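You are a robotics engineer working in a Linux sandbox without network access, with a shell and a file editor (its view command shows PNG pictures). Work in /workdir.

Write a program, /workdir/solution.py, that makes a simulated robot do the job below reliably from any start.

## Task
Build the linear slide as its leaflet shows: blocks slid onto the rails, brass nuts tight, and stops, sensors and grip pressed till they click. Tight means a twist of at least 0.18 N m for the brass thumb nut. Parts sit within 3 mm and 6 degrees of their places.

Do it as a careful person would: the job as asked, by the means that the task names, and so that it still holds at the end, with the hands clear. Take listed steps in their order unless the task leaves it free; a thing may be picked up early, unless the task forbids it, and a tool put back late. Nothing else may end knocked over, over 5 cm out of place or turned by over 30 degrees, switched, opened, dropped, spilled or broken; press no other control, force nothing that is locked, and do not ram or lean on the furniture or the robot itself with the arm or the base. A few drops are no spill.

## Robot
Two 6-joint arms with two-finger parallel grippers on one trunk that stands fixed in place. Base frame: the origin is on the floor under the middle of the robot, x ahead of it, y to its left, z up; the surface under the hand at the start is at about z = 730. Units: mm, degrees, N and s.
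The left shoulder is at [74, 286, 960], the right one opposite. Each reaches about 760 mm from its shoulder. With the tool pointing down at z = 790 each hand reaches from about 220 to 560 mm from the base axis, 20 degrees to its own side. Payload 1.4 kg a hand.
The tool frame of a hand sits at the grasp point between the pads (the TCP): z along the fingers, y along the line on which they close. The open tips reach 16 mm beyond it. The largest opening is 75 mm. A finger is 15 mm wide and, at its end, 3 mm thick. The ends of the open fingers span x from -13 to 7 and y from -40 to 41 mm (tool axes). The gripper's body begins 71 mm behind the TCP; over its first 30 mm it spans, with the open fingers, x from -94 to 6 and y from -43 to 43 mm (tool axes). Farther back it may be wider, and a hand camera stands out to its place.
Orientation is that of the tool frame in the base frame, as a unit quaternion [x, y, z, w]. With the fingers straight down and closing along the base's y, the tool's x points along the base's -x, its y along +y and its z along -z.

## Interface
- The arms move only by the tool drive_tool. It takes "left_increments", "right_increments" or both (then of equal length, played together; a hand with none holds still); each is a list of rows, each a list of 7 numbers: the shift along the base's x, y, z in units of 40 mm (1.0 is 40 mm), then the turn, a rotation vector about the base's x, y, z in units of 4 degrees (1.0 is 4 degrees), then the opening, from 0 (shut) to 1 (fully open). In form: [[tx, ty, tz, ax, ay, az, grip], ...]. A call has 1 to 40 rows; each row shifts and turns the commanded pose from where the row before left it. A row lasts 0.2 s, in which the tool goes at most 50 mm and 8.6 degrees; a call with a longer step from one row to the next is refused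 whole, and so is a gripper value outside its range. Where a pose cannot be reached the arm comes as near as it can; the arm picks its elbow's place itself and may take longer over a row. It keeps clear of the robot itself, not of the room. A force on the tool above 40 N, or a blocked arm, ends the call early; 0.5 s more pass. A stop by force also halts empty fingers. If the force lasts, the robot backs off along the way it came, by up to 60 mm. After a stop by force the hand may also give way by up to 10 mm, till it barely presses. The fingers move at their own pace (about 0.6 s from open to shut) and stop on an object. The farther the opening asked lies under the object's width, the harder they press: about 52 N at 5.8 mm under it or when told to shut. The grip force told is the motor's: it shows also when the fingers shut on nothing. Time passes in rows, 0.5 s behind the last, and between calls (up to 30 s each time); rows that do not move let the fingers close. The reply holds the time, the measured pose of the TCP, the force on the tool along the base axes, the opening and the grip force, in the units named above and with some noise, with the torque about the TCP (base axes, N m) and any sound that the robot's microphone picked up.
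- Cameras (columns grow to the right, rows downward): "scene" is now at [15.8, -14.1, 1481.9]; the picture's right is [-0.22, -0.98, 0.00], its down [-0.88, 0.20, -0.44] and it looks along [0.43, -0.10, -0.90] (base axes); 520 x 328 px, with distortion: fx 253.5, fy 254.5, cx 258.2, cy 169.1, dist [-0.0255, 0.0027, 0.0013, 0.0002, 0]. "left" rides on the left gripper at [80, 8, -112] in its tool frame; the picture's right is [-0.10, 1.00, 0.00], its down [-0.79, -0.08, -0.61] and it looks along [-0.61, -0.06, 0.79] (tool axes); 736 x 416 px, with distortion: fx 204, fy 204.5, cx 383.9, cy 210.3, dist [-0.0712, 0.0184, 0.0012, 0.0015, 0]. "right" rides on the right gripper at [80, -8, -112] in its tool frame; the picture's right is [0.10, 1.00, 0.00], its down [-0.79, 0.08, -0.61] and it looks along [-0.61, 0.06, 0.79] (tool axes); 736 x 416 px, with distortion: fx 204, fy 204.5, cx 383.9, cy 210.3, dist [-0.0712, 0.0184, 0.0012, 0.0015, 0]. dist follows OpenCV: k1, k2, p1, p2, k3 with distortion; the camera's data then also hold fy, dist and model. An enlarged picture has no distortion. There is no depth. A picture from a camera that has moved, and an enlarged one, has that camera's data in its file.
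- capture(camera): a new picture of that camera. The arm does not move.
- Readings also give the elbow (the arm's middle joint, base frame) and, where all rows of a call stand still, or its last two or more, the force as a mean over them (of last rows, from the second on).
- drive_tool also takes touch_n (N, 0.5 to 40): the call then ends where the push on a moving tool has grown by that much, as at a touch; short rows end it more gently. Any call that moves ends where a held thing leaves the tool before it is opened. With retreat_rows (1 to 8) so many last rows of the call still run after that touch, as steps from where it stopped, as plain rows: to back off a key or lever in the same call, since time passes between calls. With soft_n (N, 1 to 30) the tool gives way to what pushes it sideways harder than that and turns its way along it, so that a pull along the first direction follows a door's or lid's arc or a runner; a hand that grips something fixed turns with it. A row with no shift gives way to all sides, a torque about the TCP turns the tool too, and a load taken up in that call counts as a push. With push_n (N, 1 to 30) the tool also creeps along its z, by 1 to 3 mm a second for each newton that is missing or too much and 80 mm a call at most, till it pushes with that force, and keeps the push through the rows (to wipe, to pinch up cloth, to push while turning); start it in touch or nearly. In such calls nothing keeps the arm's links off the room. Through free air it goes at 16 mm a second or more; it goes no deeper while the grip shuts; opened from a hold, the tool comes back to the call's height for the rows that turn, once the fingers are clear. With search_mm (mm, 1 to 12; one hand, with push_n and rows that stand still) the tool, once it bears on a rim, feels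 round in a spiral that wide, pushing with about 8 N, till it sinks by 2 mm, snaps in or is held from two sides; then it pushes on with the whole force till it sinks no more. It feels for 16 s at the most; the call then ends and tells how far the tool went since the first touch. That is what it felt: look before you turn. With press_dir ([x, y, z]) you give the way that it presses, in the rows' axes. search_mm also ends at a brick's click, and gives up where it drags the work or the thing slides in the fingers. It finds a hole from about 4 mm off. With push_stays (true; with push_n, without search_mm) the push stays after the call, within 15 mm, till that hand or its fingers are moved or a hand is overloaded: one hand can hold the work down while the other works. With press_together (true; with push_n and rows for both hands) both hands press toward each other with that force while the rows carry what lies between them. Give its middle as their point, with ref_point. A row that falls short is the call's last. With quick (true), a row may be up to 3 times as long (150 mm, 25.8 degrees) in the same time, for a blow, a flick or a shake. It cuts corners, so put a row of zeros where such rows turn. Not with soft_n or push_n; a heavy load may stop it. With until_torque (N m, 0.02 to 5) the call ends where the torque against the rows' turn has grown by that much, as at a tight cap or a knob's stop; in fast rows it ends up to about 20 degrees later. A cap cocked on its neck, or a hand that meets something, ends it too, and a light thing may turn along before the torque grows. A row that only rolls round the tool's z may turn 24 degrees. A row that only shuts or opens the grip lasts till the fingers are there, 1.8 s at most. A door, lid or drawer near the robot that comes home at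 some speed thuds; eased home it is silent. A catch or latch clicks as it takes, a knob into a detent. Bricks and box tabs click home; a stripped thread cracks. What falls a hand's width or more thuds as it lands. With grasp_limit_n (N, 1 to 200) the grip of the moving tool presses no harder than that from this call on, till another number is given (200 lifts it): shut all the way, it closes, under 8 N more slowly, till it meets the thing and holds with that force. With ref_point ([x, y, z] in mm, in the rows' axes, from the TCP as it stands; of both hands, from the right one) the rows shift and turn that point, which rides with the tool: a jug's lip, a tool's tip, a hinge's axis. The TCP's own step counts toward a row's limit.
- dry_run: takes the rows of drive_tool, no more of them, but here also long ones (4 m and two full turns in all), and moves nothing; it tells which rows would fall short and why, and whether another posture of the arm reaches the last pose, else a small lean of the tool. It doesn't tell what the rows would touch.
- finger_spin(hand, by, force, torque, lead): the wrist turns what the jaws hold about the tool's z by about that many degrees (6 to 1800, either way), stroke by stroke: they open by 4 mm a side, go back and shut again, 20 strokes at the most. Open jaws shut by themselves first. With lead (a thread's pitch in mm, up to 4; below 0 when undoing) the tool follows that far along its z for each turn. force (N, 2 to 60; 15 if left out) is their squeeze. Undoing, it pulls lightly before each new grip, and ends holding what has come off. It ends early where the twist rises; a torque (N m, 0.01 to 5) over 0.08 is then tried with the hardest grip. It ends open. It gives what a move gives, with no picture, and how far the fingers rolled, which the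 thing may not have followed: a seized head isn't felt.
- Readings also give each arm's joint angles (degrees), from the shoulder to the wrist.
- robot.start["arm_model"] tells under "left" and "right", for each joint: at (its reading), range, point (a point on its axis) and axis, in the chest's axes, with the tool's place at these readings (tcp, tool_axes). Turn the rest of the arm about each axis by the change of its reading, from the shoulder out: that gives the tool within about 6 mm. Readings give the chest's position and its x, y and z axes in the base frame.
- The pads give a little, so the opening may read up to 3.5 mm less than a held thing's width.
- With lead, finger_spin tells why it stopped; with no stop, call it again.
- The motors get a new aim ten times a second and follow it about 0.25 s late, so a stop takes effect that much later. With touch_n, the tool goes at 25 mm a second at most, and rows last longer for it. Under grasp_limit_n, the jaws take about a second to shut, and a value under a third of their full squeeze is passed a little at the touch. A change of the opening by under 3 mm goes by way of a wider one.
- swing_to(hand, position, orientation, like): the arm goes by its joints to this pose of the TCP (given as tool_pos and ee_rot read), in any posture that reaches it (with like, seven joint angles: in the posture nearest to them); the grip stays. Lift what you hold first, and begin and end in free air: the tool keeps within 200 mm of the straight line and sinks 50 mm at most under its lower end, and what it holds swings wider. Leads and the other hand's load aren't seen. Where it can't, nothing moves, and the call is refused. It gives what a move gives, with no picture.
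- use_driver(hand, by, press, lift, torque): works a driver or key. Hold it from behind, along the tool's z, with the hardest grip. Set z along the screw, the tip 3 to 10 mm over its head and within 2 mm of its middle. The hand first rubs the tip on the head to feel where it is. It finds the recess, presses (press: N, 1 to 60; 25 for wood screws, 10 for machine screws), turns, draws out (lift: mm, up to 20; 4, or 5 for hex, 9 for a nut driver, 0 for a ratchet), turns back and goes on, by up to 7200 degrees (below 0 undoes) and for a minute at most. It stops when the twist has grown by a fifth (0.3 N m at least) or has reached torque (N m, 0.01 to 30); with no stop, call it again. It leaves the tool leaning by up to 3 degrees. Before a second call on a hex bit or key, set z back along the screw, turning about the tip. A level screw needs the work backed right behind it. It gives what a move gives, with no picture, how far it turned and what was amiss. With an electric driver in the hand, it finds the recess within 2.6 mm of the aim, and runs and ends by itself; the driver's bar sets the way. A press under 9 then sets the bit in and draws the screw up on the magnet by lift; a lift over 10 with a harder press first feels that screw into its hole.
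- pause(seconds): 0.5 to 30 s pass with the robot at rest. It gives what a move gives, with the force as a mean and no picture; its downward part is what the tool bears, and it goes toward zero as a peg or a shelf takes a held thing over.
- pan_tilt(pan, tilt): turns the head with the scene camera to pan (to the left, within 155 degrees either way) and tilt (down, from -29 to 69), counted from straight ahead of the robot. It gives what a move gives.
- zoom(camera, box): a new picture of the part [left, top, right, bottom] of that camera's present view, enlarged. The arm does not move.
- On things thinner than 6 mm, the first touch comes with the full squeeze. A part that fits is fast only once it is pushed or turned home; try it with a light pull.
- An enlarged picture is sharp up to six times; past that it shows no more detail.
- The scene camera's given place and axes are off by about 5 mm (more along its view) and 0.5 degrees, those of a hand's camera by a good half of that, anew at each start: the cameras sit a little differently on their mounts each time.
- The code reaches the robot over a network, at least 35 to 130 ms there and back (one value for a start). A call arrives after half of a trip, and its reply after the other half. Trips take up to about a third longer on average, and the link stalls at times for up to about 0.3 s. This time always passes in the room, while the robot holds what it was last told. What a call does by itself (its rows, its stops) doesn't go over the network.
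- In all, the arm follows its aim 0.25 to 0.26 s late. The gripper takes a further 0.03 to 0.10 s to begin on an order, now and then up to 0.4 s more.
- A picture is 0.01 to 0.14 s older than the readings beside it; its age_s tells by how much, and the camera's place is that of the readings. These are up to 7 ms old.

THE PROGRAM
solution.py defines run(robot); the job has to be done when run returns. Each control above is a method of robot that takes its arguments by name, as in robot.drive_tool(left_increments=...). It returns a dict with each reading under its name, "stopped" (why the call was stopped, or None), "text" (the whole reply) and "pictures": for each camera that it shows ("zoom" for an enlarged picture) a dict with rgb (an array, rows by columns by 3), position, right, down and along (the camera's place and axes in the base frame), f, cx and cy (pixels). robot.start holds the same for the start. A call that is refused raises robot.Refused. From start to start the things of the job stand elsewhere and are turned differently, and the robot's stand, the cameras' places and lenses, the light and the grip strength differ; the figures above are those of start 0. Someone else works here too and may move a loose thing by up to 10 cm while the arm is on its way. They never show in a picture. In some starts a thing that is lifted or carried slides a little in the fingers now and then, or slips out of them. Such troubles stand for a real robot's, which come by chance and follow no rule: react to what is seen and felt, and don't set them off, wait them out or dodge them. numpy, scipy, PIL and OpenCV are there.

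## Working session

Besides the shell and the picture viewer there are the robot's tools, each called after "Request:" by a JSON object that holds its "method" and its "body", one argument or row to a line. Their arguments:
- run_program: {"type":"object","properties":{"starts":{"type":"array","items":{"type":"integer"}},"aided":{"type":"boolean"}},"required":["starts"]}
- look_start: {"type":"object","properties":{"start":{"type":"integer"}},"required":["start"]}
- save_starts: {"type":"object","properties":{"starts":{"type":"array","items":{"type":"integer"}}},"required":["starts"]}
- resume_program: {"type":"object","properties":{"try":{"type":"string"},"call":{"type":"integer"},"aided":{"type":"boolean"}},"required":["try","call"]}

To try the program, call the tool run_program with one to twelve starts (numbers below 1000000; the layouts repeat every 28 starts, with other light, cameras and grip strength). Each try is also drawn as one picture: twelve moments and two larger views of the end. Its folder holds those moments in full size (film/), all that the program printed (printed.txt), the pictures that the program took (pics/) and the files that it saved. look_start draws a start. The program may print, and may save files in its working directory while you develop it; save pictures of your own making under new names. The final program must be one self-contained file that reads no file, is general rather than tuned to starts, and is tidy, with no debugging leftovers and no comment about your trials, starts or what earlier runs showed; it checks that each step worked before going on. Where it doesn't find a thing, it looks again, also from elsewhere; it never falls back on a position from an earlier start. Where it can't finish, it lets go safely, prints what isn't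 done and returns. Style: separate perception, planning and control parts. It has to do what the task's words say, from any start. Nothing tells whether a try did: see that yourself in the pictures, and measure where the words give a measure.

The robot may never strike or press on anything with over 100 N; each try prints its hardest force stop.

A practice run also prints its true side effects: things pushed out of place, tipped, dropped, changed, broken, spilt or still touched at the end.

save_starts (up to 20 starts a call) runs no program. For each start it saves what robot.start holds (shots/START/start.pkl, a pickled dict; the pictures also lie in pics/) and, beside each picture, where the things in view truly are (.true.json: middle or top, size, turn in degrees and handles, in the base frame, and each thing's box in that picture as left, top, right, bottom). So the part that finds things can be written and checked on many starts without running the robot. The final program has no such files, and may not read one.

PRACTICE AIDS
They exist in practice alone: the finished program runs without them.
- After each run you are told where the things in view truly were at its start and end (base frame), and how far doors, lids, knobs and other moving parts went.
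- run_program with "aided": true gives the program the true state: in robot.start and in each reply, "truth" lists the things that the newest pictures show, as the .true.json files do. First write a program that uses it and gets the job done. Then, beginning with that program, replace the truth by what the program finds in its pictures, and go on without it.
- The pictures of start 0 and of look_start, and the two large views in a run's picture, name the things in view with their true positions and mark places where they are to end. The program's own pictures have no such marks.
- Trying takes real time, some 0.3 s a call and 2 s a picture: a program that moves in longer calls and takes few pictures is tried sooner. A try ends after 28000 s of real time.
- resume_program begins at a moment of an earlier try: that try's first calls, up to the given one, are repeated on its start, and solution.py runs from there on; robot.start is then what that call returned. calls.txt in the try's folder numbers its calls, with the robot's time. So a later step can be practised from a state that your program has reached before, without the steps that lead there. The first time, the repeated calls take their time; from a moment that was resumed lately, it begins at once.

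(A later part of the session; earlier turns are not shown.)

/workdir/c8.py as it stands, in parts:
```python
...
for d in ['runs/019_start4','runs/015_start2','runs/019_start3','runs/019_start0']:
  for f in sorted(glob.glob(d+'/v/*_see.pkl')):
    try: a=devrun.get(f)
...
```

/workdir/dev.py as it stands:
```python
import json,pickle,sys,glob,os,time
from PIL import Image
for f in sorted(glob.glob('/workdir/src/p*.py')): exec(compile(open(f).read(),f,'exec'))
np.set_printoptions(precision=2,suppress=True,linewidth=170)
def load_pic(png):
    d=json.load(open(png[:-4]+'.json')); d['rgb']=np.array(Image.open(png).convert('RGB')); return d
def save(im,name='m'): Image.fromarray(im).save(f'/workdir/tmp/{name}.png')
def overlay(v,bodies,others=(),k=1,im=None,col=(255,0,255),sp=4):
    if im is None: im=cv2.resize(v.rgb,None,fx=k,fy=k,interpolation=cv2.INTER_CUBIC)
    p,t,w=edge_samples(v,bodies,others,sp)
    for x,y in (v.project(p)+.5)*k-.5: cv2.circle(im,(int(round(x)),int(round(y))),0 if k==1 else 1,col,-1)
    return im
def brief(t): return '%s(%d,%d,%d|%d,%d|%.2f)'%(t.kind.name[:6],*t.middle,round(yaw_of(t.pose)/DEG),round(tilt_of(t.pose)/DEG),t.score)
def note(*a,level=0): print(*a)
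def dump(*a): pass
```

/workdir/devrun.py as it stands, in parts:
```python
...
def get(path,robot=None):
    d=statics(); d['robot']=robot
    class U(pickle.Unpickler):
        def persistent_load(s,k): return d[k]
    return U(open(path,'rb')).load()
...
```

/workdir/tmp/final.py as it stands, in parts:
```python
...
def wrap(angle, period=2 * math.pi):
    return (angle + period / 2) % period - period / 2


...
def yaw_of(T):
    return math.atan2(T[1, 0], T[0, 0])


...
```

```bash
cd /workdir; cat src/p9_job.py
```

```text
# ---------------------------------------------------------------------------------------------------
# The job
# ---------------------------------------------------------------------------------------------------

CLICKING = (STOP, GRIP, BLUE, YELLOW)


class Site:
    """The place of a part in the bed's frame, and how far the part is lowered onto what holds it there."""

    def __init__(self, kind, x, y, z, depth):
        self.kind, self.place, self.depth = kind, np.array([x, y, z]), depth
        self.empty()

    def empty(self):
        self.part, self.filled, self.clicked, self.tight = None, False, False, False

    def pose(self, world):
        """The place as it is now: those on the carriage move with what they sit on."""
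        at = world.bed.pose @ pose(self.place)
        under = world.fitted({TABLE: BLOCK, NUT: BLOCK, GRIP: TABLE}.get(self.kind, BED))
        if self.kind is NUT:
            under = [min(under, key=lambda block: apart(block.pose, at))]
        if under:
            at[:2, 3] = np.mean([part.middle[:2] for part in under], 0)
        return at

    def in_line(self, world, block, reach):
        """Whether a block stands, within a reach of the bed's middle, so that it can be pushed to this site."""
        at = inv(world.bed.pose) @ block.pose
        yaw, outward = wrap(yaw_of(at), math.pi), math.copysign(1, self.place[0])
        x, aside = at[0, 3] * outward, abs(at[1, 3] - outward * 28 * yaw - self.place[1])
        return -10 < x < reach and aside < (4.5 if x < NOSE_X else 2.2) and max(abs(yaw), tilt_of(at)) < 6 * DEG


class Step:
    def __init__(self, name, *sites):
        self.name, self.sites, self.kind, self.done = name, sites, sites[0].kind, False

    def give_up(self, part):
        for site in self.sites:
            if site.part is part:
                site.empty()
                self.done = False


def leaflet():
    """The steps of the leaflet in their order."""
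    table, stop = BED_TOP + RIDE + BLOCK_HEIGHT, BED_TOP + RAIL_HEIGHT - PIN_LENGTH
    return [Step("rails", *(Site(RAIL, 0, b * RAIL_Y, BED_TOP, 11) for b in SIGNS)),
            Step("blocks", *(Site(BLOCK, a * BLOCK_X, b * RAIL_Y, BED_TOP + RIDE, 0) for a, b in CORNERS)),
            Step("stops", *(Site(STOP, a * STOP_X, b * RAIL_Y, stop, PIN_LENGTH) for a, b in CORNERS)),
            Step("table", Site(TABLE, 0, 0, table, 20)),
            Step("nuts", *(Site(NUT, a * BLOCK_X, b * RAIL_Y, table + 13.6, 6.4) for a, b in CORNERS)),
            Step("grip", Site(GRIP, 0, 0, table + 23.5, 12.5)),
            Step("sensors", Site(BLUE, -50, 73, BED_TOP, 8), Site(YELLOW, 50, 73, BED_TOP, 8)),
            Step("scale bar", Site(BAR, 0, -73, BED_TOP, 11))]


class Job:
    def __init__(self, robot):
        self.robot, self.world, self.ears = robot, World(), Ears()
        self.eyes = Eyes(robot, self.world, self.ears)
        self.hands = Hands(robot, self.world, self.eyes, self.ears)
        self.steps = leaflet()
        self.sites = [site for step in self.steps for site in step.sites]

    def take_stock(self):
        """Finds the bed and the parts, and lets each hand take its bearings."""
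        world, eyes, hands = self.world, self.eyes, self.hands
        for arm in hands.arms:
            hands.park(arm)
        unsure = [arm for arm in hands.arms if not eyes.find_fingers(arm)]
        for pan, tilt in ((0, 58), (0, 48), (20, 58), (-20, 58)):
            if world.bed is None:
                eyes.survey(pan, tilt)
        required(world.bed, "find the bed")
        for arm in hands.arms:
            for x, y, z, lean in ((280, 230, 900, -15), (330, 150, 920, 0), (380, 200, 880, 15)):
                hands.travel(arm, pose((x, y * arm.side, z), tool_rotation(0, lean * DEG)))
                if arm in unsure and eyes.find_fingers(arm):
                    unsure.remove(arm)
                if eyes.orient(arm):
                    break
            else:
                raise Trouble(f"the {arm.hand} hand's camera does not find the work")
            eyes.search(arm, eyes.look(arm))
        return True

    def look_for(self, kind):
        """Looks for missing parts of a kind from the head, and then from both hands along the mat."""
        world, hands = self.world, self.hands
        for arm in hands.arms:
            hands.park(arm)
        self.eyes.survey()
        for (x, y, lean), arm in itertools.product(((280, 230, -15), (280, 40, -15), (420, 330, 20), (400, 60, 10)),
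                                                   hands.arms):
            if world.missing(kind):
                hands.travel(arm, pose((x, y * arm.side, 890), tool_rotation(0, lean * DEG)), FULL_OPENING)
                self.eyes.search(arm, self.eyes.look(arm))

    def look_again(self, part):
        """Forgets a part that is not where it should be, and looks for it."""
        arm = self.hands.working
        self.world.parts.remove(part)
        self.eyes.search(arm, self.eyes.look(arm, np.r_[part.middle[:2], MAT_Z + 10], 260))
        if self.world.missing(part.kind):
            self.look_for(part.kind)

    def bring(self, site):
        """Carries a part to its site, or on a leg of its way there."""
        world, hands, eyes = self.world, self.hands, self.eyes
        if not world.loose(site.kind):
            self.look_for(site.kind)
        parts = required(world.loose(site.kind), f"find a {site.kind.name}")
        parts = [part for part in parts if world.bed.covers(part.middle)] or parts
        goal = site.pose(world)
        if site.kind is BLOCK:
            site.part = next((part for part in parts if site.in_line(world, part, NOSE_X)), None)
            if site.part is not None:
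                return
            goal = world.bed.pose @ pose((math.copysign(ENTRY_X, site.place[0]), site.place[1], BED_TOP))
        leg = hands.planner.next_leg(parts, goal)
        if (leg is None or leg.taking > RAKE_COST) and self.free_up(parts):
            return
        if leg is None:
            self.look_for(site.kind)
            raise Trouble(f"found no way to bring the {site.kind.name} to its place")
        arm, part, turn = leg.arm, leg.part, inv(goal) @ leg.end
        note("LEG", brief(part), arm.hand, leg.role, "cost %.1f" % leg.cost, "hold", leg.hold.centre, leg.hold.axis, "head %.0f %.0f lean %.0f %.0f" % (*[heading_of(T @ leg.grasp) / DEG for T in (leg.start, leg.end)], *[-math.asin((T @ leg.grasp)[2, 0]) / DEG for T in (leg.start, leg.end)]), leg.end[:3, 3])  # dev
        hands.pick(leg)
        if leg.role == "holder":
            hole = inv(world.holder.pose) @ leg.end
            hands.insert(arm, lambda: world.holder.pose @ hole, PIN_LENGTH, eyes.see_holder)
            hands.let_go(arm)
            part.pose = world.holder.pose @ hole
        elif leg.role == "ground" or site.kind is BLOCK:
            hands.set_down(arm, leg.end, fine=leg.role == "site")
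        else:
            bearings = eyes.see_runners if site.kind in (TABLE, NUT) else eyes.see_slide
            hands.insert(arm, lambda: site.pose(world) @ turn, site.depth, bearings)
            if site.kind in CLICKING:
                hands.click(arm)
            hands.let_go(arm)
            part.pose, site.clicked = site.pose(world), site.kind in CLICKING and self.ears.clicked
        if leg.role == "site":
            site.part = part

    def free_up(self, parts):
        """Rakes one of the parts, all of which are hard to take where they lie; tells whether it could."""
        for part in sorted(parts, key=lambda part: -part.middle[0]):
            shift = self.hands.planner.rake(part)
            note("RAKE", brief(part), shift)  # dev
            if shift is not None:
                before = part.pose
                self.hands.push(part, shift, *RAKE, lambda arm: self.eyes.spot(arm, part))
                return required(apart(part.pose, before) > 6, f"rake the {part.kind.name} free")
        return False

    def slide_on(self, site):
        """Pushes a block along its rail, from the rail's end, to its place."""
        world, eyes, block = self.world, self.eyes, site.part

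        def see(arm):
            view = eyes.look(arm, block.middle, 150)
            eyes.see_runners(arm, view)
            ride = np.interp(abs(world.along(block)), (NOSE_X - 35, NOSE_X + 3), (RIDE, 0))
            block.pose = raised(block.pose, MAT_Z + BED_TOP + ride - block.pose[2, 3])
            seen = eyes.measure(arm, view, block, slack((6, 2, 0.2), (0.5, 1, 4), world.bed.pose))
            block.pose = block.pose if seen is None else seen
            note(" block", (inv(world.bed.pose) @ block.pose)[:3, 3], wrap(yaw_of(inv(world.bed.pose) @ block.pose), math.pi) / DEG)  # dev
            return seen is not None and site.in_line(world, block, ENTRY_X + 15)

        for _ in range(5):
            x = world.along(block)
            entering = abs(x) > ENTRY_X - 28
            goal = math.copysign(ENTRY_X - 44, x) if entering else site.place[0]
            if abs(goal - x) > 0.6:
                self.hands.push(block, world.bed.pose[:3, 0] * (goal - x), 0, (11 if entering else 5.5,), see, not entering)
            if abs(site.place[0] - world.along(block)) < 15:
                block.pose = world.bed.pose @ pose((world.along(block), *site.place[1:]))
                return
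            if abs(world.along(block)) > NOSE_X:
                break
        raise Lost(block, "does not run onto its rail")

    def check_seat(self, site):
        """Looks whether a part is down in its place, and presses it home if it is not or has not clicked."""
        part = site.part
        for presses_left in (2, 1, 0):
            height = self.eyes.height_of(self.hands.working, part)
            if height is None and site.clicked:
                return
            if height is None:
                raise Lost(part, "is not in its place")
            if height < (2.5 if site.clicked else 1.5 if site.kind not in CLICKING else -9 if presses_left else 0.6):
                return
            if presses_left:
                site.clicked = self.hands.press_home(part, height)
        raise Lost(part, "does not go home")

    def fasten(self, site):
        """Does what a part needs once it has been brought to its site, and checks that it sits there."""
        part = site.part
        if part.kind is BLOCK:
            self.slide_on(site)
        elif part.kind is NUT:
            part.fitted = True
            self.hands.run_down(part)
        else:
            self.check_seat(site)
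        site.filled = part.fitted = True

    def fit(self, site):
        if site.part is None:
            dump("state", self)  # dev
            note("SITE", site.kind.name, site.place)  # dev
            self.bring(site)
        if site.part is not None:
            self.fasten(site)

    def line_up(self):
        """Pushes on those blocks that stand short of their places, or were pushed back by their neighbours."""
        sites = [site for site in self.sites if site.kind is BLOCK]
        for attempt in range(8):
            site = max(sites, key=lambda site: abs(self.world.along(site.part)))
            if abs(self.world.along(site.part)) < BLOCK_X + 0.8 + attempt / 15:
                break
            self.slide_on(site)

    def tighten(self, sites):
        for site in sites:
            if not site.tight:
                self.hands.tighten(site.part)
                site.tight = True
        self.hands.centre_carriage(1.6)

    def secure(self):
        """Presses the parts that have clicked home again, if one of them was heard to pop loose."""
        sites = [site for site in self.sites if site.clicked]
        for site in reversed(sites):
            if self.ears.clicks < len(sites):
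                self.hands.press_home(site.part, 0)
                if self.eyes.height_of(self.hands.working, site.part) is None:
                    raise Lost(site.part, "has come off")
        self.ears.clicks = len(sites)

    def advance(self, step):
        """Does the next thing that a step of the leaflet needs; tells whether the step is done."""
        sites = sorted(step.sites, key=lambda site: -apply(self.world.bed.pose, site.place) @ (1, 0.01, 0))
        empty = [site for site in sites if not site.filled]
        if empty:
            if step.kind is TABLE and empty[0].part is None:
                self.line_up()
            self.fit(empty[0])
            return False
        dump("state", self)  # dev
        if step.kind is BLOCK:
            self.line_up()
        elif step.kind is NUT:
            self.tighten(sites)
        elif step.kind in (GRIP, BAR):
            self.hands.centre_carriage(2.5)
        self.secure()
        step.done = True
        return True

    def persist(self, action, patience):
        """Repeats an action until it tells that it is done, and picks up again after so many troubles."""
        lost, troubles, upset = [], 0, False
        self.hands.planner.mishaps.clear()
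        for _ in range(4 * patience):
            try:
                if upset:
                    self.hands.stand_clear()
                    upset = False
                while lost:
                    self.look_again(lost.pop())
                if action():
                    return
            except Trouble as trouble:
                note("TROUBLE", trouble)  # dev
                troubles, upset = troubles + 1, True
                if troubles > patience:
                    raise
                if troubles > 1 or not isinstance(trouble, Lost):
                    self.hands.planner.avoid(self.hands.working)
                if isinstance(trouble, Lost) and trouble.part not in lost:
                    lost.append(trouble.part)
                    for step in self.steps:
                        step.give_up(trouble.part)
        raise Trouble("made no headway")

    def build(self):
        if self.world.bed is None:  # dev
            pass  # dev
        else: self.take_stock = lambda: self.__dict__.pop("take_stock")  # dev
        self.persist(self.take_stock, 3)
        # The second round makes up for parts that have come off again.
        for step in self.steps * 2:
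            if not step.done:
                self.persist(functools.partial(self.advance, step), 6 + 2 * len(step.sites))

    def withdraw(self):
        self.hands.stand_clear()
        for arm in self.hands.arms:
            self.hands.park(arm)

    def run(self):
        for action in (self.build, self.withdraw):
            try:
                action()
            except (Trouble, self.robot.Refused) as trouble:
                print("Stopped:", trouble)
        undone = [step.name for step in self.steps if not step.done]
        print("Not done: " + ", ".join(undone) if undone else "The slide is built.")


def run(robot):
    Job(robot).run()
```

```bash
cd /workdir; cat src/p2_kinds.py; cat N J L T
```

```text
SIGNS = (-1, 1)
CORNERS = list(itertools.product(SIGNS, SIGNS))
BED_TOP, RAIL_Y, RAIL_HEIGHT, BLOCK_X, BLOCK_HEIGHT, TABLE_TOP, STOP_X = 14.0, 36.0, 14.0, 28.2, 22.0, 8.0, 86.0
HOLDER_TOP, HOLDER_HOLES = 25.4, (-78.0, -26.0, 26.0, 78.0)
PIN_LENGTH, RIDE, PITCH = 22.0, 2.0, 1.0
# Where along the bed a block is set down, and where the nose of its rail has entered it.
ENTRY_X, NOSE_X = 134.0, 128.0
# Twists in N m. Both lie well above the 0.18 that is asked for, as the wrist's friction is only roughly known.
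TWIST_AIM, TWIST_LEAST = 0.38, 0.28


def bed_shape(pin=11.0, pin_r=2.4, scale_pin=11.0, tab=8.2, tab_l=15.0, tab_w=7.0, plate=12.0):
    top = BED_TOP
    shape = Shape().prism(rectangle(330, 170, top - plate), rectangle(330, 170, top), foot=(0.2, 0.2), top=(1, 0.5)).tinted(0)
    for a, b in CORNERS:
        shape.ring(2.95, top, a * STOP_X, b * RAIL_Y)
        shape.lathe([(pin_r, top), (pin_r, top + pin - 2), (1.5, top + pin)], a * 50, b * RAIL_Y, UNSEEN, 0.7, 1)
    for a in SIGNS:
        shape.lathe([(pin_r, top), (pin_r, top + scale_pin - 2), (1.5, top + scale_pin)], a * 62, -73, UNSEEN, 0.7, 1)
        shoulder = rectangle(tab_l, tab_w, top + tab - 2, a * 50, 73)
        shape.prism(rectangle(tab_l, tab_w, top, a * 50, 73), shoulder, sides=(0.3, 0))
        shape.prism(shoulder, rectangle(tab_l - 2, tab_w - 2, top + tab, a * 50, 73), foot=UNSEEN)
    return shape


def rail_shape(width=16.0, flat=97.8, tip=103.0, nose_w=12.3, nose_z=11.0, hole=2.9):
    shape = Shape().prism(rectangle(2 * flat, width, 12), rectangle(2 * flat, width, RAIL_HEIGHT), UNSEEN, UNSEEN)
    shape.tinted(0).bulk(rectangle(2 * flat, width, 0), rectangle(2 * flat, width, 12))
    for a in SIGNS:
        shape.ring(hole, RAIL_HEIGHT, a * 50).ring(hole, RAIL_HEIGHT, a * STOP_X)
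        shape.bulk(section(a * flat, width, 0, RAIL_HEIGHT), section(a * tip, nose_w, 0, nose_z))
        slope = unit((a * (RAIL_HEIGHT - nose_z), 0, tip - flat))
        shape.line((a * tip, -nose_w / 2, nose_z), (a * tip, nose_w / 2, nose_z), slope, slope)
        for b in SIGNS:
            shape.line((a * flat, b * width / 2, RAIL_HEIGHT), (a * tip, b * nose_w / 2, nose_z), slope, slope)
    return shape


def block_shape(length=56.0, width=34.0, steel=20.1, stud=2.8, tip=2.0, top=42.0, bevel=1.0, slot_w=17.2, slot_z=12.6,
                lip=4.0, neck=13.0):
    shape = Shape().tinted(0).prism(rectangle(length, width, 0), rectangle(length, width, BLOCK_HEIGHT), UNSEEN)
    shape.patch(rectangle(2 * steel, width, BLOCK_HEIGHT), -1)
    for a in SIGNS:
        end, out = a * length / 2, (a, 0, 0)
        shape.patch(np.vstack([section(x, width, 0, BLOCK_HEIGHT) for x in (end, a * steel)]), 1)
        shape.line((a * steel, -width / 2, BLOCK_HEIGHT), (a * steel, width / 2, BLOCK_HEIGHT))
        shape.line((end, -slot_w / 2, slot_z), (end, slot_w / 2, slot_z), out, out)
        for b in SIGNS:
            outline = [(slot_w, slot_z), (slot_w, lip), (neck, lip), (neck, 0), (width, 0)]
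            for (w0, z0), (w1, z1) in zip(outline, outline[1:]):
                shape.line((end, b * w0 / 2, z0), (end, b * w1 / 2, z1), out, out, 0, 0.3 if z0 else 0.8)
            side = (0, b, 0)
            shape.line((a * steel, b * width / 2, 0), (a * steel, b * width / 2, BLOCK_HEIGHT), side, side, 0, 0.5)
            shape.line((a * steel, b * width / 2, 0), (end, b * width / 2, 0), side, side, 0, 0.5)
    return shape.lathe([(stud, BLOCK_HEIGHT), (stud, top - bevel), (tip, top)], foot=UNSEEN, outline=0.6)


def table_shape(length=110.0, width=108.0, hole=3.85, post=7.0, tip=5.7, top=36.0, bevel=2.0):
    shape = Shape().prism(rectangle(length, width, 6), rectangle(length, width, TABLE_TOP), UNSEEN, UNSEEN)
    shape.tinted(0).bulk(rectangle(length, width, 0), rectangle(length, width, 6))
    for a, b in CORNERS:
        shape.ring(hole, TABLE_TOP, a * BLOCK_X, b * RAIL_Y, crease=2.0)
    return shape.lathe([(post, TABLE_TOP), (post, top - bevel), (tip, top)], foot=UNSEEN, outline=0.6)


def bar_shape(length=144.0, width=16.0, height=14.0, hole=2.9):
    shape = Shape().prism(rectangle(length, width, 0), rectangle(length, width, height), (0.5, 0.5), top=(1, 0.4))
    return shape.ring(hole, height, 62).ring(hole, height, -62)


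def nut_shape(radius=12.7, rim=12.2, low=5.0, top=15.0, bevel=0.8, hole=3.15, hub=7.0):
    shape = Shape().tinted(0).lathe([(hub, 0), (hub, low)], foot=(0.7, 0.7), outline=0.5, crease=0)
    shape.lathe([(radius, low), (radius, top - bevel), (rim, top)], foot=(0.5, 0.5))
    shape.ring(hole, top).ring(hole, 0, below=(0, -1), above=(0, -1))
    return shape.patch(circle(rim, top), 1).patch(circle(rim, low), 1)


def stop_shape(pin=2.5, tip=1.7, point=1.5, head=11.9, neck=22.0, bevel=2.5, rim=10.5, top=38.0):
    shape = Shape().tinted(-1).lathe([(tip, 0), (pin, point), (pin, neck)], foot=(0.5, 0.5), outline=0.7, crease=0.2)
    return shape.tinted(1).lathe([(head, neck), (head, top - bevel), (rim, top)], foot=(1, 0.6), crease=0.3)


def grip_shape(radius=12.9, shoulder=20.0, rim=9.0, top=26.0):
    shape = Shape().lathe([(radius, 0), (radius, shoulder), (rim, top)], foot=(0.3, 0.3), crease=0.2)
    return shape.ring(7.5, 0, below=(0, -1), above=(0, -1), crease=0.5)


def sensor_shape(length=28.0, width=16.0, top=25.4, lamp=2.5, lamp_z=26.0):
    return Shape().prism(rectangle(length, width, 0), rectangle(length, width, top), (0.6, 0.6)).ring(lamp, lamp_z)


def holder_shape():
    shape = Shape().prism(rectangle(190, 40, 0), rectangle(190, 40, HOLDER_TOP))
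    for x in HOLDER_HOLES:
        shape.ring(3.35, HOLDER_TOP, x, crease=2.0)
    return shape


def box(length, width, low, high, x=0.0, y=0.0):
    """A volume: its middle, its half sizes, and the radius by which it is widened sideways."""
    return np.array([x, y, (low + high) / 2, length / 2, width / 2, (high - low) / 2, 0])


def drum(radius, low, high, x=0.0, y=0.0):
    return np.array([x, y, (low + high) / 2, 0, 0, (high - low) / 2, radius])


class Hold:
    """A way to pinch a part: where, across which of its axes (None: any) and how wide, and how awkward it is.

    A rough hold leaves the part's turn to chance, so it only serves to move the part to another place on the mat.
    """

    def __init__(self, centre, axis, width, cost=0.0, rough=False):
        self.centre, self.axis, self.width, self.cost, self.rough = np.array(centre, float), axis, width, cost, rough


class Kind:
    """A sort of thing. It looks the same after a turn by 1/folds of a circle about its z; round things have 0 folds."""

    def __init__(self, name, count, colours, folds, shape, volumes, holds=(), tumbles=(), weight=0.0):
        self.name, self.count, self.colours, self.folds = name, count, colours.split(), folds
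        self.shape, self.volumes, self.holds, self.weight = shape, volumes, holds, weight
        self.middle = volumes[0][:3]
        self.size = 2 * np.linalg.norm(shape.corners - self.middle, axis=1).max()
        self.balls = np.pad(np.vstack([shape.edges[::12, :3], shape.corners[::2]]), ((0, 0), (0, 1)))
        self.rests = [self.resting(R) for R in (np.eye(3), *tumbles)]

    def resting(self, R):
        """The pose with this rotation that lies on z = 0 with its middle over the origin."""
        middle = R @ self.middle
        return pose((-middle[0], -middle[1], -(self.shape.corners @ R[2]).min()), R)

    def yaws(self, rest, step):
        """The turns about the upright, so many degrees apart, by which a resting pose looks different."""
        period = 360 if abs(rest[2, 2]) < 0.99 else 360 // self.folds if self.folds else 1
        return np.arange(0, period, step) * DEG


ON_SIDE, ON_END, ON_HEAD = rot_x(90 * DEG), rot_y(90 * DEG), rot_y(180 * DEG)

BED = Kind("bed", 1, "dark", 1, bed_shape(),
           [box(330, 170, 0, BED_TOP)] + [drum(2.5, 0, 25, a * 50, b * RAIL_Y) for a, b in CORNERS]
           + [drum(2.5, 0, 25, a * 62, -73) for a in SIGNS] + [box(15, 7, 0, 22.5, a * 50, 73) for a in SIGNS])
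HOLDER = Kind("holder", 1, "wood", 2, holder_shape(), [box(190, 40, 0, HOLDER_TOP)])
RAIL = Kind("rail", 2, "light steel", 2, rail_shape(), [box(206, 16, 0, RAIL_HEIGHT)],
            [Hold((x, 0, 11), "y", 16, (x / 30) ** 2) for x in (0, -20, 20, -40, 40, -65, 65)], weight=3.0)
BLOCK = Kind("block", 4, "green", 2, block_shape(), [box(56, 34, 0, BLOCK_HEIGHT), drum(3, 22, 42)],
             [Hold((0, 0, 14), "y", 34), Hold((0, 0, 14), "x", 56, 1), Hold((0, 0, 33), None, 5.6, 4)],
             [ON_SIDE, ON_END, rot_x(127 * DEG)], weight=1.2)
STOP = Kind("stop", 4, "red", 0, stop_shape(), [drum(12, PIN_LENGTH, 38), drum(2.5, 0, PIN_LENGTH)],
            [Hold((0, 0, 32.5), "y", 24), Hold((0, 0, 27.5), "y", 24, 0.5)], [ON_END, ON_HEAD, rot_y(66 * DEG)])
TABLE = Kind("table", 1, "light steel", 2, table_shape(), [box(110, 108, 0, TABLE_TOP), drum(7, 8, 36)],
             [Hold((0, 0, 24), None, 14)], weight=2.5)
NUT = Kind("nut", 4, "yellow", 0, nut_shape(), [drum(13, 0, 15)],
           [Hold((0, 0, 11.5), "y", 25.5), Hold((0, 0, 7.5), "y", 25.5, 1)], [ON_END, ON_HEAD])
GRIP = Kind("grip", 1, "grey dim dark", 0, grip_shape(), [drum(13, 0, 26)], [Hold((0, 0, 13), "y", 26)], [ON_END, ON_HEAD])
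BLUE, YELLOW = (Kind(colour + " sensor", 1, colour, 2, sensor_shape(), [box(28, 16, 0, 25.4)],
                     [Hold((0, 0, 16), "x", 28), Hold((0, 0, 16), "y", 16, 0.3), Hold((0, 0, 20.5), "x", 28, 0.8),
                      Hold((0, 4.5, 20.5), "x", 28, 2), Hold((0, 0, 14), None, 32, 2, rough=True)],
                     [ON_SIDE, ON_END, ON_HEAD]) for colour in ("blue", "yellow"))
BAR = Kind("scale bar", 1, "light steel", 1, bar_shape(), [box(144, 16, 0, 14)],
           [Hold((x, 0, 11), "y", 16, (x / 40) ** 2) for x in (0, -22, 22, -45, 45)])
PART_KINDS = (TABLE, RAIL, BAR, BLOCK, STOP, YELLOW, NUT, BLUE, GRIP)

FULL_OPENING = 75.0
PINCH, TIP = np.array([-1.0, 0.0, 11.0]), np.array([0.0, 0.0, 16.0])
# A finger in sections along the tool's z: z, x of its far edge, its thickness at its near and at its far edge.
FINGER = np.array([[16.0, -5.7, 2.7, 2.7], [7.5, -14.3, 4.2, 3.2], [-11.3, -27.4, 7.6, 5.5], [-26.5, -35.5, 13.9, 8.0],
                   [-45.0, -66.0, 20.0, 12.0], [-56.0, -100.0, 23.5, 20.0], [-67.0, -100.0, 23.5, 23.5]])
FINGER_NEAR = 5.2


@functools.lru_cache(None)
def gripper_shape(opening):
    shape = Shape().bulk(rectangle(106, 130, -62, -44), rectangle(106, 130, -92, -44))
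    shape.bulk(rectangle(70, 70, -92, -44), rectangle(70, 70, -220, -44))
    for a in SIGNS:
        y = opening / 2
        cuts = [np.array([[FINGER_NEAR, y, z], [FINGER_NEAR, y + thick, z], [far, y + thin, z], [far, y, z]])
                * (1, a, 1) for z, far, thick, thin in FINGER]
        for low, high in zip(cuts, cuts[1:]):
            shape.bulk(low, high)
        for low, high in zip(cuts[:3], cuts[1:]):
            shape.line(low[1], high[1], (1, 0, 0), (1, 0, 0)).line(low[3], high[3], (0, -a, 0), (0, -a, 0))
        shape.line(cuts[0][0], cuts[0][1], (1, 0, 0), (1, 0, 0), 3, 3)
        shape.line(cuts[0][0], cuts[0][3], (0, -a, 0), (0, -a, 0))
    return shape


@functools.lru_cache(None)
def gripper_balls(opening):
    """Balls (x, y, z, radius) that cover the gripper's surface; all but the fingers' ends carry a margin."""
    balls = [(80, 0, -112, 22), (30, 0, -112, 12), (-44, 0, -125, 38), (-44, 0, -170, 45)]
    balls += [(x, y, -80, 14) for x in (-88, -44, 0) for y in (-38, 0, 38)]
    for z in (16, 12, 7.5, 2, -4, -11, -18, -26, -35, -45, -51, -56, -66):
        far, thick, thin = (np.interp(-z, -FINGER[:, 0], FINGER[:, i]) for i in (1, 2, 3))
        spots = [*np.linspace((FINGER_NEAR, thick), (far, thin), 3 if z > 0 else 4), (far, 0), (FINGER_NEAR, 0)]
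        balls += [(x, a * (opening / 2 + y), z, max(-z / 10 - 2, 0)) for x, y in spots for a in SIGNS]
    return np.array(balls)


COARSE_BALLS = np.array([(-10, 0, -5, 38), (-25, 0, -55, 55), (-75, 0, -65, 55), (60, 0, -112, 60), (-44, 0, -150, 85)])
SIGHT_BALLS = np.linspace((80, 0, -112, 0), (*PINCH, 18), 12)


@functools.lru_cache(None)
def guard_balls(opening):
    """Balls about the gripper that the robot's own controller keeps off its trunk."""
    balls = [(86, 0, -123, 32), (-44, 0, -110, 58), (-44, 0, -170, 43)]
    for a in SIGNS:
        finger = [(x, a * (opening / 2 + y), z, 17) for x, y, z in ((4, 23.5, -59), (-91, 23.5, -59), (4, 1.5, 10.5))]
        balls += [ball for ends in itertools.combinations(finger, 2) for ball in np.linspace(*ends, 5)]
    return np.array(balls)
#!/bin/bash
# N run : nut summary
./L $1 0 9000 'strokes|gap|turned|square|SITE (nut|grip|blue|yel)' | awk '{k=$3; if(k=="strokes"){printf "\n%s S %s %.0f/%.0f:",$1,substr($4,1,1),$5,$7} else if(k=="gap"){printf " g%s",$4} else if(k=="turned"){printf " %s:%s",$4,substr($6,2)} else if(k=="square"){s=$4 $5 $6 $7; split(s,a,/[][,]/); if(p!="square"){printf "\n%s sq",$1;c=0}; if(c++%4==0)printf " %s:%s%s%s%s",$1,a[2],a[3],a[4],a[5]} else {printf "\n%s %s",$1,$4}; p=k}' | sed 's/np.float64//g'; echo
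#!/bin/bash
./L $1 0 9999 'jog|square|TARGET|TROUBLE|STOPPED|pop|settle' | awk '$3=="square"{sq=$0;seen=1;next} !seen{next} $3=="jog"{printf "%.1f:%.1f/%s ",$4,$5,$6; z=$7; j=1; next} j{print "z",z; print "   "sq; j=0} $3!="settle"{print $0} END{print "\nend",sq}'
#!/bin/bash
# L run from to [pattern]
f=$(ls -d runs/$1)/log.txt
grep '^0|' $f | awk -F'[| ]' -v a=$2 -v b=$3 '$2>=a && $2<=b' | cut -c3- | grep -E "${4:-.}" | sed -E 's/ +/ /g; s/\[ /[/g; s/ \]/]/g; s/([0-9]\.[0-9])[0-9]([] ])/\1\2/3g'
#!/bin/bash
# T run from to [pattern] : level 0+1 log, short
awk -F'[| ]' -v a=$2 -v b=$3 '$1<2 && $2>=a && $2<=b' runs/$1/log.txt | grep -E "${4:-trim|follow}" | cut -c3-250 | sed -E 's/ +/ /g; s/ lead \[.*//; s/\[ /[/g; s/ \]/]/g; s/-?0\.(0[0-9]?)?([] ])/0\2/g'
```

```bash
cd /workdir; cat c25.py; cat devrun.py; ls runs | tail -15; ./N 031_start18 | cut -c1-600; ./J 031_start18
```

```text
from dev import *
import devrun,show,re
for r in sys.argv[1:]:
    d='runs/'+r; job=devrun.get(sorted(glob.glob(d+'/v/state*.pkl'))[0]); P=show.pics(d); R={'l':[],'r':[]}
    for l in open(d+'/log.txt'):
        m=re.match(r'1\|(\d+) \d+ follow (.) .* q \[(.*?)\]',l)
        if m and int(m[1])+1 in P:
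            q=np.array(m[3].split(),float)*DEG; arm=job.hands.arms['lr'.index(m[2])]; j=json.load(open(P[int(m[1])+1][:-4]+'.json')); j['rgb']=np.zeros((2,2,3)); v=View(j)
            T=arm.kinematics.forward(q); t=twist_between(T,v.told@inv(arm.told_mount))
            if norm(t[:3])<30: R[m[2]].append(np.r_[t[:3]@T[:3,:3],t[3:]@T[:3,:3]/DEG])
    for k,a in zip('lr',job.hands.arms): print(r,k,np.median(R[k],0),np.std(R[k],0)[:3],a.told_mount[:3,3])
"""dev wrapper: logs to a file, numbers the calls, saves states and views"""
import dev,pickle,time,traceback,os,io
import numpy as np
from PIL import Image
class Tap:
    def __init__(s,robot,n0=0): s._r=robot; s.start=robot.start; s.Refused=robot.Refused; s.n=n0; s.t=0; s.last=None
    def __getattr__(s,name):
        f=getattr(s._r,name)
        def g(**k):
            if s.n>2900: raise RuntimeError('too many calls')
            s.n+=1; r=f(**k); s.t=r.get('time',s.t); s.last=r
            if 'truth' in r and r['truth']: s.truth=r['truth']
            if name not in('zoom','capture','dry_run'):
                extra=[l for l in r['text'].split('\n') if l and not l.startswith(('left_','right_','time','chest','head','truth'))]
                if extra: dev.note('   >',' / '.join(extra)[:300],level=2)
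            return r
        return g
def fmt(a): return ' '.join('%.2f'%x if isinstance(x,float) else str(x) for x in a)
def statics():
    d={}
    for k in (dev.ROBOT,dev.BED,dev.HOLDER,*dev.PART_KINDS):
        d['k'+k.name]=k; d['s'+k.name]=k.shape
        for i,h in enumerate(k.holds): d['h%s%d'%(k.name,i)]=h
    return d
def put(obj,path):
    ids={id(v):k for k,v in statics().items()}
    class P(pickle.Pickler):
        def persistent_id(s,o): return 'robot' if isinstance(o,Tap) else ids.get(id(o))
    with open(path,'wb') as f: P(f).dump(obj)
def get(path,robot=None):
    d=statics(); d['robot']=robot
    class U(pickle.Unpickler):
        def persistent_load(s,k): return d[k]
    return U(open(path,'rb')).load()
def go(robot,main,n0=0):
    tap=Tap(robot,n0); log=open('log.txt','w'); t0=time.time(); os.makedirs('v',exist_ok=True)
    def note(*a,level=0): log.write('%d|%d %.0f %s\n'%(level,tap.n,tap.t,fmt(a))); log.flush()
    def dump(tag,*a):
        if tag=='state': put(a[0],'v/state%04d.pkl'%tap.n); return
        view=a[0]; keep=view._slopes,view.rgb; view._slopes={}
        if tag=='survey': Image.fromarray(view.rgb).save('v/survey%04d.png'%tap.n)
        view.rgb=None
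        put(a,'v/%04d_%s.pkl'%(tap.n,tag)); view._slopes,view.rgb=keep
    dev.note,dev.dump=note,dump
    try: main(tap)
    except Exception: s=traceback.format_exc(); note(s); print(s[-700:])
    print('calls',tap.n,'sim %.0f real %.0f'%(tap.t,time.time()-t0))
030_start2
030_start8
030_start9
031_start12
031_start13
031_start15
031_start16
031_start18
031_start20
031_start21
031_start22
031_start23
031_start24
031_start25
031_start26

577 nut
612 S l 35/120: g5.61 g3.81 g2.40 g1.01 g0.47 g0.00
709 nut
762 S l 35/90: g5.58 g4.32 g3.20 g1.96 g0.61 g0.24 g-0.05
882 nut
924 S l 10/180: g5.23 g2.92 g0.98 g0.09
994 nut
1029 S l 20/135: g5.10 g3.69 g1.81 g1.02 g0.37 g0.15 g0.30
1153 S l 35/120: g-0.06 12:0.05 24:.00 36:.10 48:.15 53:.19 58:.25 63:.31 68:.39
1171 S l 35/90: g0.27 12:.08 24:.06 36:.06 48:.05 60:.07 72:.07 84:.01 g0.07 12:.14 17:.09 29:.14 34:.11 46:.24 51:.28 56:.29 61:.31 66:.35 71:.38 76:.49
1204 S l 10/180: g0.19 12:.06 24:.06 36:.04 48:.04 60:0.02 72:.06 84:.03 96:.06 108:.10 120:.04 132:.07 144:.04 156:.08 168:.15 173:.19 178:.25 g-0.33 5:.35 10:.40
1236 S l 20/135: g0.01 12:.34 17:.42
1248 sq 1248:2.544.20.720.2 1264:2.343.5-0.660. 1272:1.732.89-1.2-0.6 1281:1.12.23-2.1-1.61
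1281 grip
1313 sq 1313:1.182.31-2.0-1.5
1313 blue
1343 yellow
1400 sq 1400:1.041.27-2.5-2.0 1417:1.352.59-2.1-1.5 1429:1.332.55-2.1-1.5
1.5:-0.2/-1.5 2.0:-0.1/-1.4 2.5:-0.1/-1.2 3.0:-0.1/-1.2 3.5:-0.2/-0.9 4.0:-0.2/-0.8 4.5:-0.4/-0.4 4.5:-0.3/-0.1 1.0:-0.0/-0.0 z 25.54
   1281 2099 square [1.1 2.23 -2.1 -1.61] 0.0 2.14
1.5:0.0/-0.2 z 13.85
   1420 2263 square [1.29 2.46 -2.1 -1.6] 0.0 2.29
1.5:0.0/-0.2 
end 1429 2273 square [1.33 2.55 -2.1 -1.5] 0.0 2.32
```

```bash
cd /workdir; ls runs/031_start18; grep -n -i "zoom" runs/031_start18/calls.txt | head -3; tail -60 runs/031_start18/printed.txt | cut -c1-250; cat src/p7_plan.py | head -120
```

```text
calls.txt
film
film.png
log.txt
pics
printed.txt
solution.py
v
3:3 6.9 s zoom
4:4 7.0 s zoom
7:7 8.3 s zoom
The slide is built.
calls 1431 sim 2279 real 2510


# ---------------------------------------------------------------------------------------------------
# Planning
# ---------------------------------------------------------------------------------------------------

LEANS = np.arange(-180, 180, 5) * DEG
HEADINGS = np.arange(-180, 180, 15) * DEG
REGRASP_COST, RAKE_COST = 5.0, 9.5
# The opening of fingers that rake a part, and the depths below its top at which their tips may be.
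RAKE = (9, (4, 7, 10))


def lack(value, liked, least):
    """0 for a value that is at least as large as liked, rising to 1 at the least one allowed, and endless below."""
    return np.where(value < least, np.inf, np.clip((liked - value) / (liked - least), 0, 1) ** 2)


@functools.lru_cache(None)
def grasps_of(kind):
    """A kind's holds from all their sides, and for each the tool's poses in the part's frame at all leans."""
    sides = [(hold, heading * DEG) for hold in kind.holds
             for heading in (range(0, 180, 15) if hold.axis is None else
                             range(90 * (hold.axis == "x"), 360 if kind.folds else 180, 180))]
    tools = [[pose(hold.centre, tool_rotation(heading, lean)) @ pose(-PINCH) for lean in LEANS]
             for hold, heading in sides]
    return [hold for hold, _ in sides], np.array(tools)


def alike(kind, at):
    """The poses in which a part looks as it does in the given one."""
    if kind.folds:
        spins = np.arange(kind.folds) * 2 * math.pi / kind.folds
    elif abs(at[2, 2]) > 0.97:
        spins = HEADINGS
    else:
        spins = math.atan2(at[2, 1], at[2, 0]) + np.array([0, math.pi])
    return np.array([at @ pose(R=rot_z(spin)) for spin in spins])


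def stroke_costs(costs, axis):
    """From the costs at all headings, those of clockwise strokes from there over 1, 2, 3 ... steps."""
    worst = np.maximum.accumulate([np.roll(costs, steps, axis) for steps in range(15)])
    return np.array([worst[steps] + 24 / steps - 2 for steps in range(1, 15)])


class Station:
    """A pose at which a part is taken or left, with the cost of each grasp there by arm, side and lean."""

    def __init__(self, planner, kind, at, role, part=None):
        self.role, self.poses = role, alike(kind, at)
        holds, self.grasps = grasps_of(kind)
        things = [*planner.world.things(part), Thing(kind, at)]
        things[-1].fitted = True
        costs = np.full((len(planner.arms), len(holds), len(self.poses), len(LEANS)), np.inf)
        for side, hold in enumerate(holds):
            tools = self.poses[:, None] @ self.grasps[side]
            usable = (tools[..., 2, 2] < -0.42) & (np.abs(tools[..., 2, 1]) < 0.26) & (role != "site" or not hold.rough)
            opening = hold.width + (4 if role == "site" else 8)
            for a, arm in enumerate(planner.arms):
                costs[a, side][usable] = planner.cost(arm, tools[usable], opening, things) + hold.cost / 2
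        if role == "site" and kind is NUT:
            costs = stroke_costs(costs, 2).min(0)
        self.choice, self.taking = costs.argmin(2), costs.min(2)
        self.tips = np.arange(-4, 5) if role == "ground" and kind.size < 65 else np.zeros(1, int)
        tipped = np.array([np.roll(self.taking, -tip, -1) + 0.15 * tip ** 2 for tip in self.tips])
        self.tip, self.leaving = self.tips[tipped.argmin(0)], tipped.min(0)

    def left_at(self, index):
        """The pose in which a grasp leaves the part; on the ground it may be tipped a little."""
        a, side, lean = index
        level = (lean + self.tip[index]) % len(LEANS)
        return self.poses[self.choice[a, side, level]] @ self.grasps[side, level] @ inv(self.grasps[side, lean])


class Leg:
    """One carry of a part: to its site, to a hole of the holder, or to the ground."""

    def __init__(self, planner, part, start, end, onward):
        costs = start.taking + end.leaving + onward
        index = np.unravel_index(costs.argmin(), costs.shape)
        self.part, self.arm, self.cost, self.role = part, planner.arms[index[0]], costs[index], end.role
        self.hold, self.grasp = grasps_of(part.kind)[0][index[1]], start.grasps[index[1:]]
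        self.start, self.end, self.taking = start.poses[start.choice[index]], end.left_at(index), start.taking[index]


class Planner:
    def __init__(self, world, arms):
        self.world, self.arms = world, arms
        self.mishaps = []

    def avoid(self, arm):
        """Makes plans shy of the pose in which an arm has just had trouble."""
        self.mishaps.append((arm, arm.pose))

    def effort(self, arm, tools):
        """How awkward poses are for an arm."""
        offsets, cost = arm.calibration.state[Calibration.OFFSET], 0
        for rise in (40, 0):
            q, spare = arm.kinematics.inverse(arm.calibration.unplaced(raised(tools, rise)))
            room = arm.kinematics.room(q - offsets) / DEG
            cost = np.maximum(cost, 4 * lack(spare, 35, 3) + 4 * lack(room, 20, 4))
        for at in (at for who, at in self.mishaps if who is arm):
            off = np.sum((tools - at)[:, :2, 3] ** 2, 1) / 50 ** 2 + np.sum((tools - at)[:, :3, :3] ** 2, (1, 2)) / 0.25
            cost = cost + 3 * np.exp(-off)
        lever = tools[:, :2, :3] @ (PINCH - (-44, 0, -166))
        return cost + np.sum(lever ** 2, -1) / 90 ** 2 + (q[:, 4] / 1.3) ** 2 + (q[:, 5] / 3) ** 2

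    def cost(self, arm, tools, opening, things):
        """How awkward and how cramped poses of a gripper are; endless where they cannot be had."""
        cost, balls = self.effort(arm, tools), gripper_balls(round(opening))
        cost += 2 * lack((apply_all(tools, balls[:, :3])[..., 2] - balls[:, 3]).min(1) - MAT_Z, 4, 1)
        for thing in things:
            near = np.flatnonzero(np.isfinite(cost))
            near = near[thing.gaps(tools[near], COARSE_BALLS) < opening / 2]
            if len(near):
                firm = thing.fitted or thing.kind in (BED, HOLDER)
                cost[near] += 3 * lack(thing.gaps(tools[near], balls), *((4, 0.3) if firm else (12, 1.5)))
        near = np.flatnonzero(np.isfinite(cost) & (TRUNK.gaps(tools, COARSE_BALLS) < opening / 2 + 40))
        if len(near):
```

```bash
cd /workdir; cat > c26.py <<'E'
"""table x / yaw over time, from the dumps"""
from dev import *
import devrun,re
for r in sys.argv[1:]:
    d='runs/'+r; job=devrun.get(sorted(glob.glob(d+'/v/state*.pkl'))[-1]); bed=job.world.bed.pose
    marks={}
    for l in open(d+'/log.txt'):
        m=re.match(r'0\|(\d+) \d+ +(strokes|SITE \w+)',l)
        if m: marks[int(m[1])]=m[2].replace('SITE ','').replace('strokes','S')
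    ev=[]
    for f in sorted(glob.glob(d+'/v/*_see.pkl')):
        a=devrun.get(f); n=int(f.split('/')[-1][:4])
        for t in a[1]:
            if t.kind is TABLE and n>100:
                T=inv(bed)@t.pose
                if abs(T[2,3]-38)<3 and abs(T[1,3])<5: ev.append((n,T[0,3],T[1,3],wrap(yaw_of(T),math.pi)/DEG))
    if not ev: continue
    ev=np.array(ev); ks=[k for k in sorted(marks) if k>ev[0,0]]
    out=[]
    for k in ks:
        e=ev[ev[:,0]<=k+6][-1]
        out.append('%s:%.1f/%.1f'%(marks[k],e[1],e[3]))
    print(r,' '.join(out),'end %.1f/%.1f'%(ev[-1,1],ev[-1,3]))
E
OMP_NUM_THREADS=1 python c26.py $(ls runs | grep -E '^03[01]_')
```

```text
030_start10 S:0.1/0.1 nut:-0.9/-0.1 S:-1.1/0.3 nut:-1.0/0.6 S:-0.2/0.5 S:-0.6/0.5 nut:-0.6/0.5 nut:-0.5/0.5 nut:-0.5/0.5 S:-0.9/0.5 S:-0.8/0.7 S:-1.2/0.1 S:-0.8/0.1 S:-1.0/0.1 S:-1.2/0.3 S:-0.7/0.8 S:-0.9/0.6 S:-0.9/0.5 S:-1.3/0.6 S:-0.9/0.7 S:-1.8/0.6 S:-1.0/0.5 S:-1.0/0.5 S:-1.0/0.4 S:-1.2/0.3 S:-1.3/0.3 end -1.2/0.3
030_start11 S:2.0/0.1 nut:2.2/-0.4 S:1.9/-0.7 nut:2.3/-0.6 S:2.0/-1.2 nut:1.6/-1.5 S:1.5/-1.7 S:0.6/-2.2 S:0.4/-1.9 S:0.4/-2.4 S:0.1/-2.5 S:0.6/-2.5 grip:0.2/-1.5 grip:0.2/-1.5 yellow:0.1/-1.4 blue:0.1/-1.5 scale:0.0/-1.5 end -0.1/-2.3
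030_start14 S:-1.2/-0.2 nut:-1.1/-0.2 S:-1.3/-0.1 nut:-3.4/1.1 nut:-3.4/1.1 S:-2.8/0.6 nut:-3.0/0.2 S:-2.9/0.7 S:-1.8/1.1 S:-2.4/0.8 S:-1.9/0.6 S:-2.4/0.8 grip:0.6/1.4 blue:0.5/1.4 yellow:0.5/1.3 scale:0.5/1.3 end 0.5/1.5
030_start17 S:0.4/0.0 nut:-1.1/1.2 S:-1.4/0.9 nut:0.4/2.3 S:1.0/2.3 nut:0.3/1.9 S:-0.4/2.0 S:-0.6/1.5 S:-0.3/1.7 S:-0.4/1.4 S:0.2/1.1 S:-0.6/1.3 grip:0.1/1.3 blue:0.0/1.3 yellow:0.0/1.1 yellow:-0.9/1.4 scale:-0.3/0.4 end -0.2/1.4
030_start19 S:-1.2/0.1 nut:0.3/0.2 S:0.5/-0.1 nut:1.0/-0.2 S:1.3/0.1 nut:1.6/0.1 S:1.0/0.0 S:1.4/-0.2 S:0.5/-0.2 S:0.9/-0.5 S:1.2/-0.5 S:1.2/-0.6 grip:1.1/-0.7 blue:0.7/-0.7 yellow:-0.6/-0.2 scale:2.1/-0.9 end 0.3/-0.2
030_start2 S:0.1/0.2 nut:0.1/-0.1 S:0.4/-0.7 nut:0.7/1.5 S:1.7/1.8 nut:0.6/-0.2 S:0.3/0.3 S:1.0/0.5 S:0.9/0.1 S:1.6/-0.1 S:0.7/0.1 grip:0.6/0.1 blue:0.4/0.1 yellow:0.3/-0.1 scale:2.8/-0.3 end 0.3/0.2
030_start8 S:-0.5/0.0 nut:-1.7/1.0 S:-1.4/0.7 nut:-2.2/0.9 S:-2.2/0.7 nut:-2.1/0.7 nut:-2.1/0.7 nut:-2.1/0.7 nut:-2.0/0.7 S:-1.9/0.9 S:-2.2/1.0 S:-2.4/0.8 S:-3.1/0.6 S:-3.2/0.6 grip:1.0/1.2 grip:1.0/1.2 grip:1.0/1.2 grip:1.0/1.2 blue:1.1/1.2 yellow:1.5/1.4 yellow:1.5/1.4 scale:1.3/1.5 end 0.4/1.3
030_start9 S:0.6/-0.1 nut:-1.6/1.8 S:-1.3/1.2 nut:-0.8/1.0 S:-0.1/0.9 nut:-0.6/-0.6 S:-1.4/-0.4 S:-1.0/-0.2 S:-1.8/-0.5 S:-1.1/-0.4 S:-2.1/-0.5 grip:-0.8/-0.1 grip:-0.8/-0.1 grip:-0.8/-0.1 grip:-0.8/-0.1 grip:-0.8/-0.1 grip:-1.3/-0.2 grip:-0.8/-0.2 grip:-0.4/-0.1 grip:-0.6/-0.1 grip:-1.0/-0.1 end -0.6/-0.1
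031_start12 S:-0.5/0.4 nut:-0.8/-0.5 S:-0.9/-0.4 nut:-0.4/0.2 S:-0.8/-0.1 nut:-1.2/-0.2 S:-1.3/-0.2 S:-1.3/-0.1 S:-1.6/-0.0 S:-2.1/-0.2 S:-2.2/-0.2 grip:0.1/0.4 blue:0.0/0.3 yellow:-5.5/1.1 scale:-0.0/0.4 end -0.2/0.5
031_start13 nut:0.9/-0.0 S:1.2/0.1 nut:0.2/-1.0 S:0.7/-0.9 nut:0.8/-1.0 S:1.2/-1.1 nut:0.7/-1.3 S:0.4/-1.0 S:1.2/-0.1 S:1.2/-0.6 S:1.4/-0.7 S:0.9/-0.7 grip:0.1/0.1 blue:0.3/0.1 blue:1.5/0.0 yellow:0.2/0.2 scale:-0.0/0.2 end -0.3/0.2
031_start15 S:0.8/-0.3 nut:-0.5/0.5 S:-0.4/0.5 nut:-0.0/0.4 nut:-0.0/0.4 S:0.6/0.7 nut:0.2/0.6 nut:-0.7/0.6 S:0.3/0.6 S:0.4/0.9 S:0.0/0.3 S:0.4/0.3 S:-0.1/0.2 grip:-0.2/0.3 blue:0.1/0.4 yellow:0.5/0.9 scale:-0.0/0.8 end -0.7/1.4
031_start16 S:0.4/-0.2 nut:0.2/-0.0 nut:-0.2/0.1 S:0.3/0.3 nut:0.1/0.2 nut:-0.1/0.6 nut:0.2/0.4 S:0.6/0.3 nut:2.8/0.5 nut:2.9/0.5 S:2.7/0.9 S:2.8/0.7 S:2.5/0.5 S:2.9/0.3 S:3.2/0.5 grip:0.3/0.4 blue:-0.2/0.2 yellow:0.1/0.3 scale:-0.6/-0.9 end -0.3/0.9
031_start18 S:-0.3/0.3 nut:2.4/-1.4 S:2.3/-1.7 nut:0.2/0.5 S:0.6/0.2 nut:0.1/-0.5 S:-0.6/-0.2 S:2.6/3.3 S:1.7/2.1 S:2.3/1.8 S:1.6/2.1 grip:0.0/2.1 blue:0.0/2.2 yellow:0.0/2.1 scale:-0.0/2.1 end 0.0/2.3
031_start20 S:0.2/0.4 nut:-1.0/-0.1 S:-1.1/-0.1 nut:-1.3/0.4 S:-1.1/0.1 nut:-0.7/0.7 nut:-0.7/0.7 nut:-0.5/0.7 S:-0.9/0.4 S:-1.1/0.1 S:-1.7/-0.2 S:-1.6/-0.2 S:-1.7/-0.2 grip:0.0/-0.3 blue:0.0/-0.3 yellow:0.1/-0.3 yellow:0.2/-0.3 scale:-0.0/-0.3 end 0.2/-0.3
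031_start21 S:0.3/0.2 S:1.8/-0.2 nut:1.8/-0.2 S:1.7/-0.1 nut:2.0/0.2 S:1.8/-0.1 nut:1.4/-0.1 S:1.4/-0.1 S:1.4/-0.2 S:1.5/-0.2 S:1.5/-0.3 S:1.4/-0.4 grip:1.3/-0.4 blue:1.1/-0.4 yellow:1.2/-0.4 scale:1.1/-0.4 end 0.8/0.3
031_start22 S:0.5/0.1 nut:-0.6/-0.4 nut:-0.6/-0.4 S:-0.9/-0.3 nut:-0.8/0.1 S:-0.9/-0.0 nut:-1.0/-0.1 S:-1.1/-0.2 S:-1.2/-0.3 S:-1.8/-0.8 S:-1.6/-0.8 S:-1.8/-0.7 grip:0.2/-0.8 blue:0.2/-0.9 yellow:0.1/-0.4 scale:0.2/-0.7 end 0.8/-0.7
031_start23 S:0.3/0.4 nut:-0.4/0.1 S:-0.1/-0.3 nut:-1.3/0.3 S:-0.9/0.2 nut:-0.8/0.4 nut:-0.7/0.4 S:-0.9/0.6 S:-0.7/0.8 S:-1.1/0.6 S:-1.1/0.2 S:-1.2/0.3 grip:-1.3/0.4 blue:-1.5/0.4 yellow:-1.4/0.8 scale:-1.0/0.4 scale:-1.3/0.3 end -1.2/0.4
031_start26 S:-1.0/-0.3 nut:-2.1/1.0 S:-1.6/0.7 nut:0.2/2.4 S:0.5/2.2 nut:1.4/0.9 S:1.0/1.1 S:1.6/0.9 S:1.6/0.8 S:2.6/0.7 S:2.3/0.7 grip:0.0/0.7 blue:0.0/0.7 yellow:-0.3/0.9 scale:0.2/0.8 end -0.2/1.2
```

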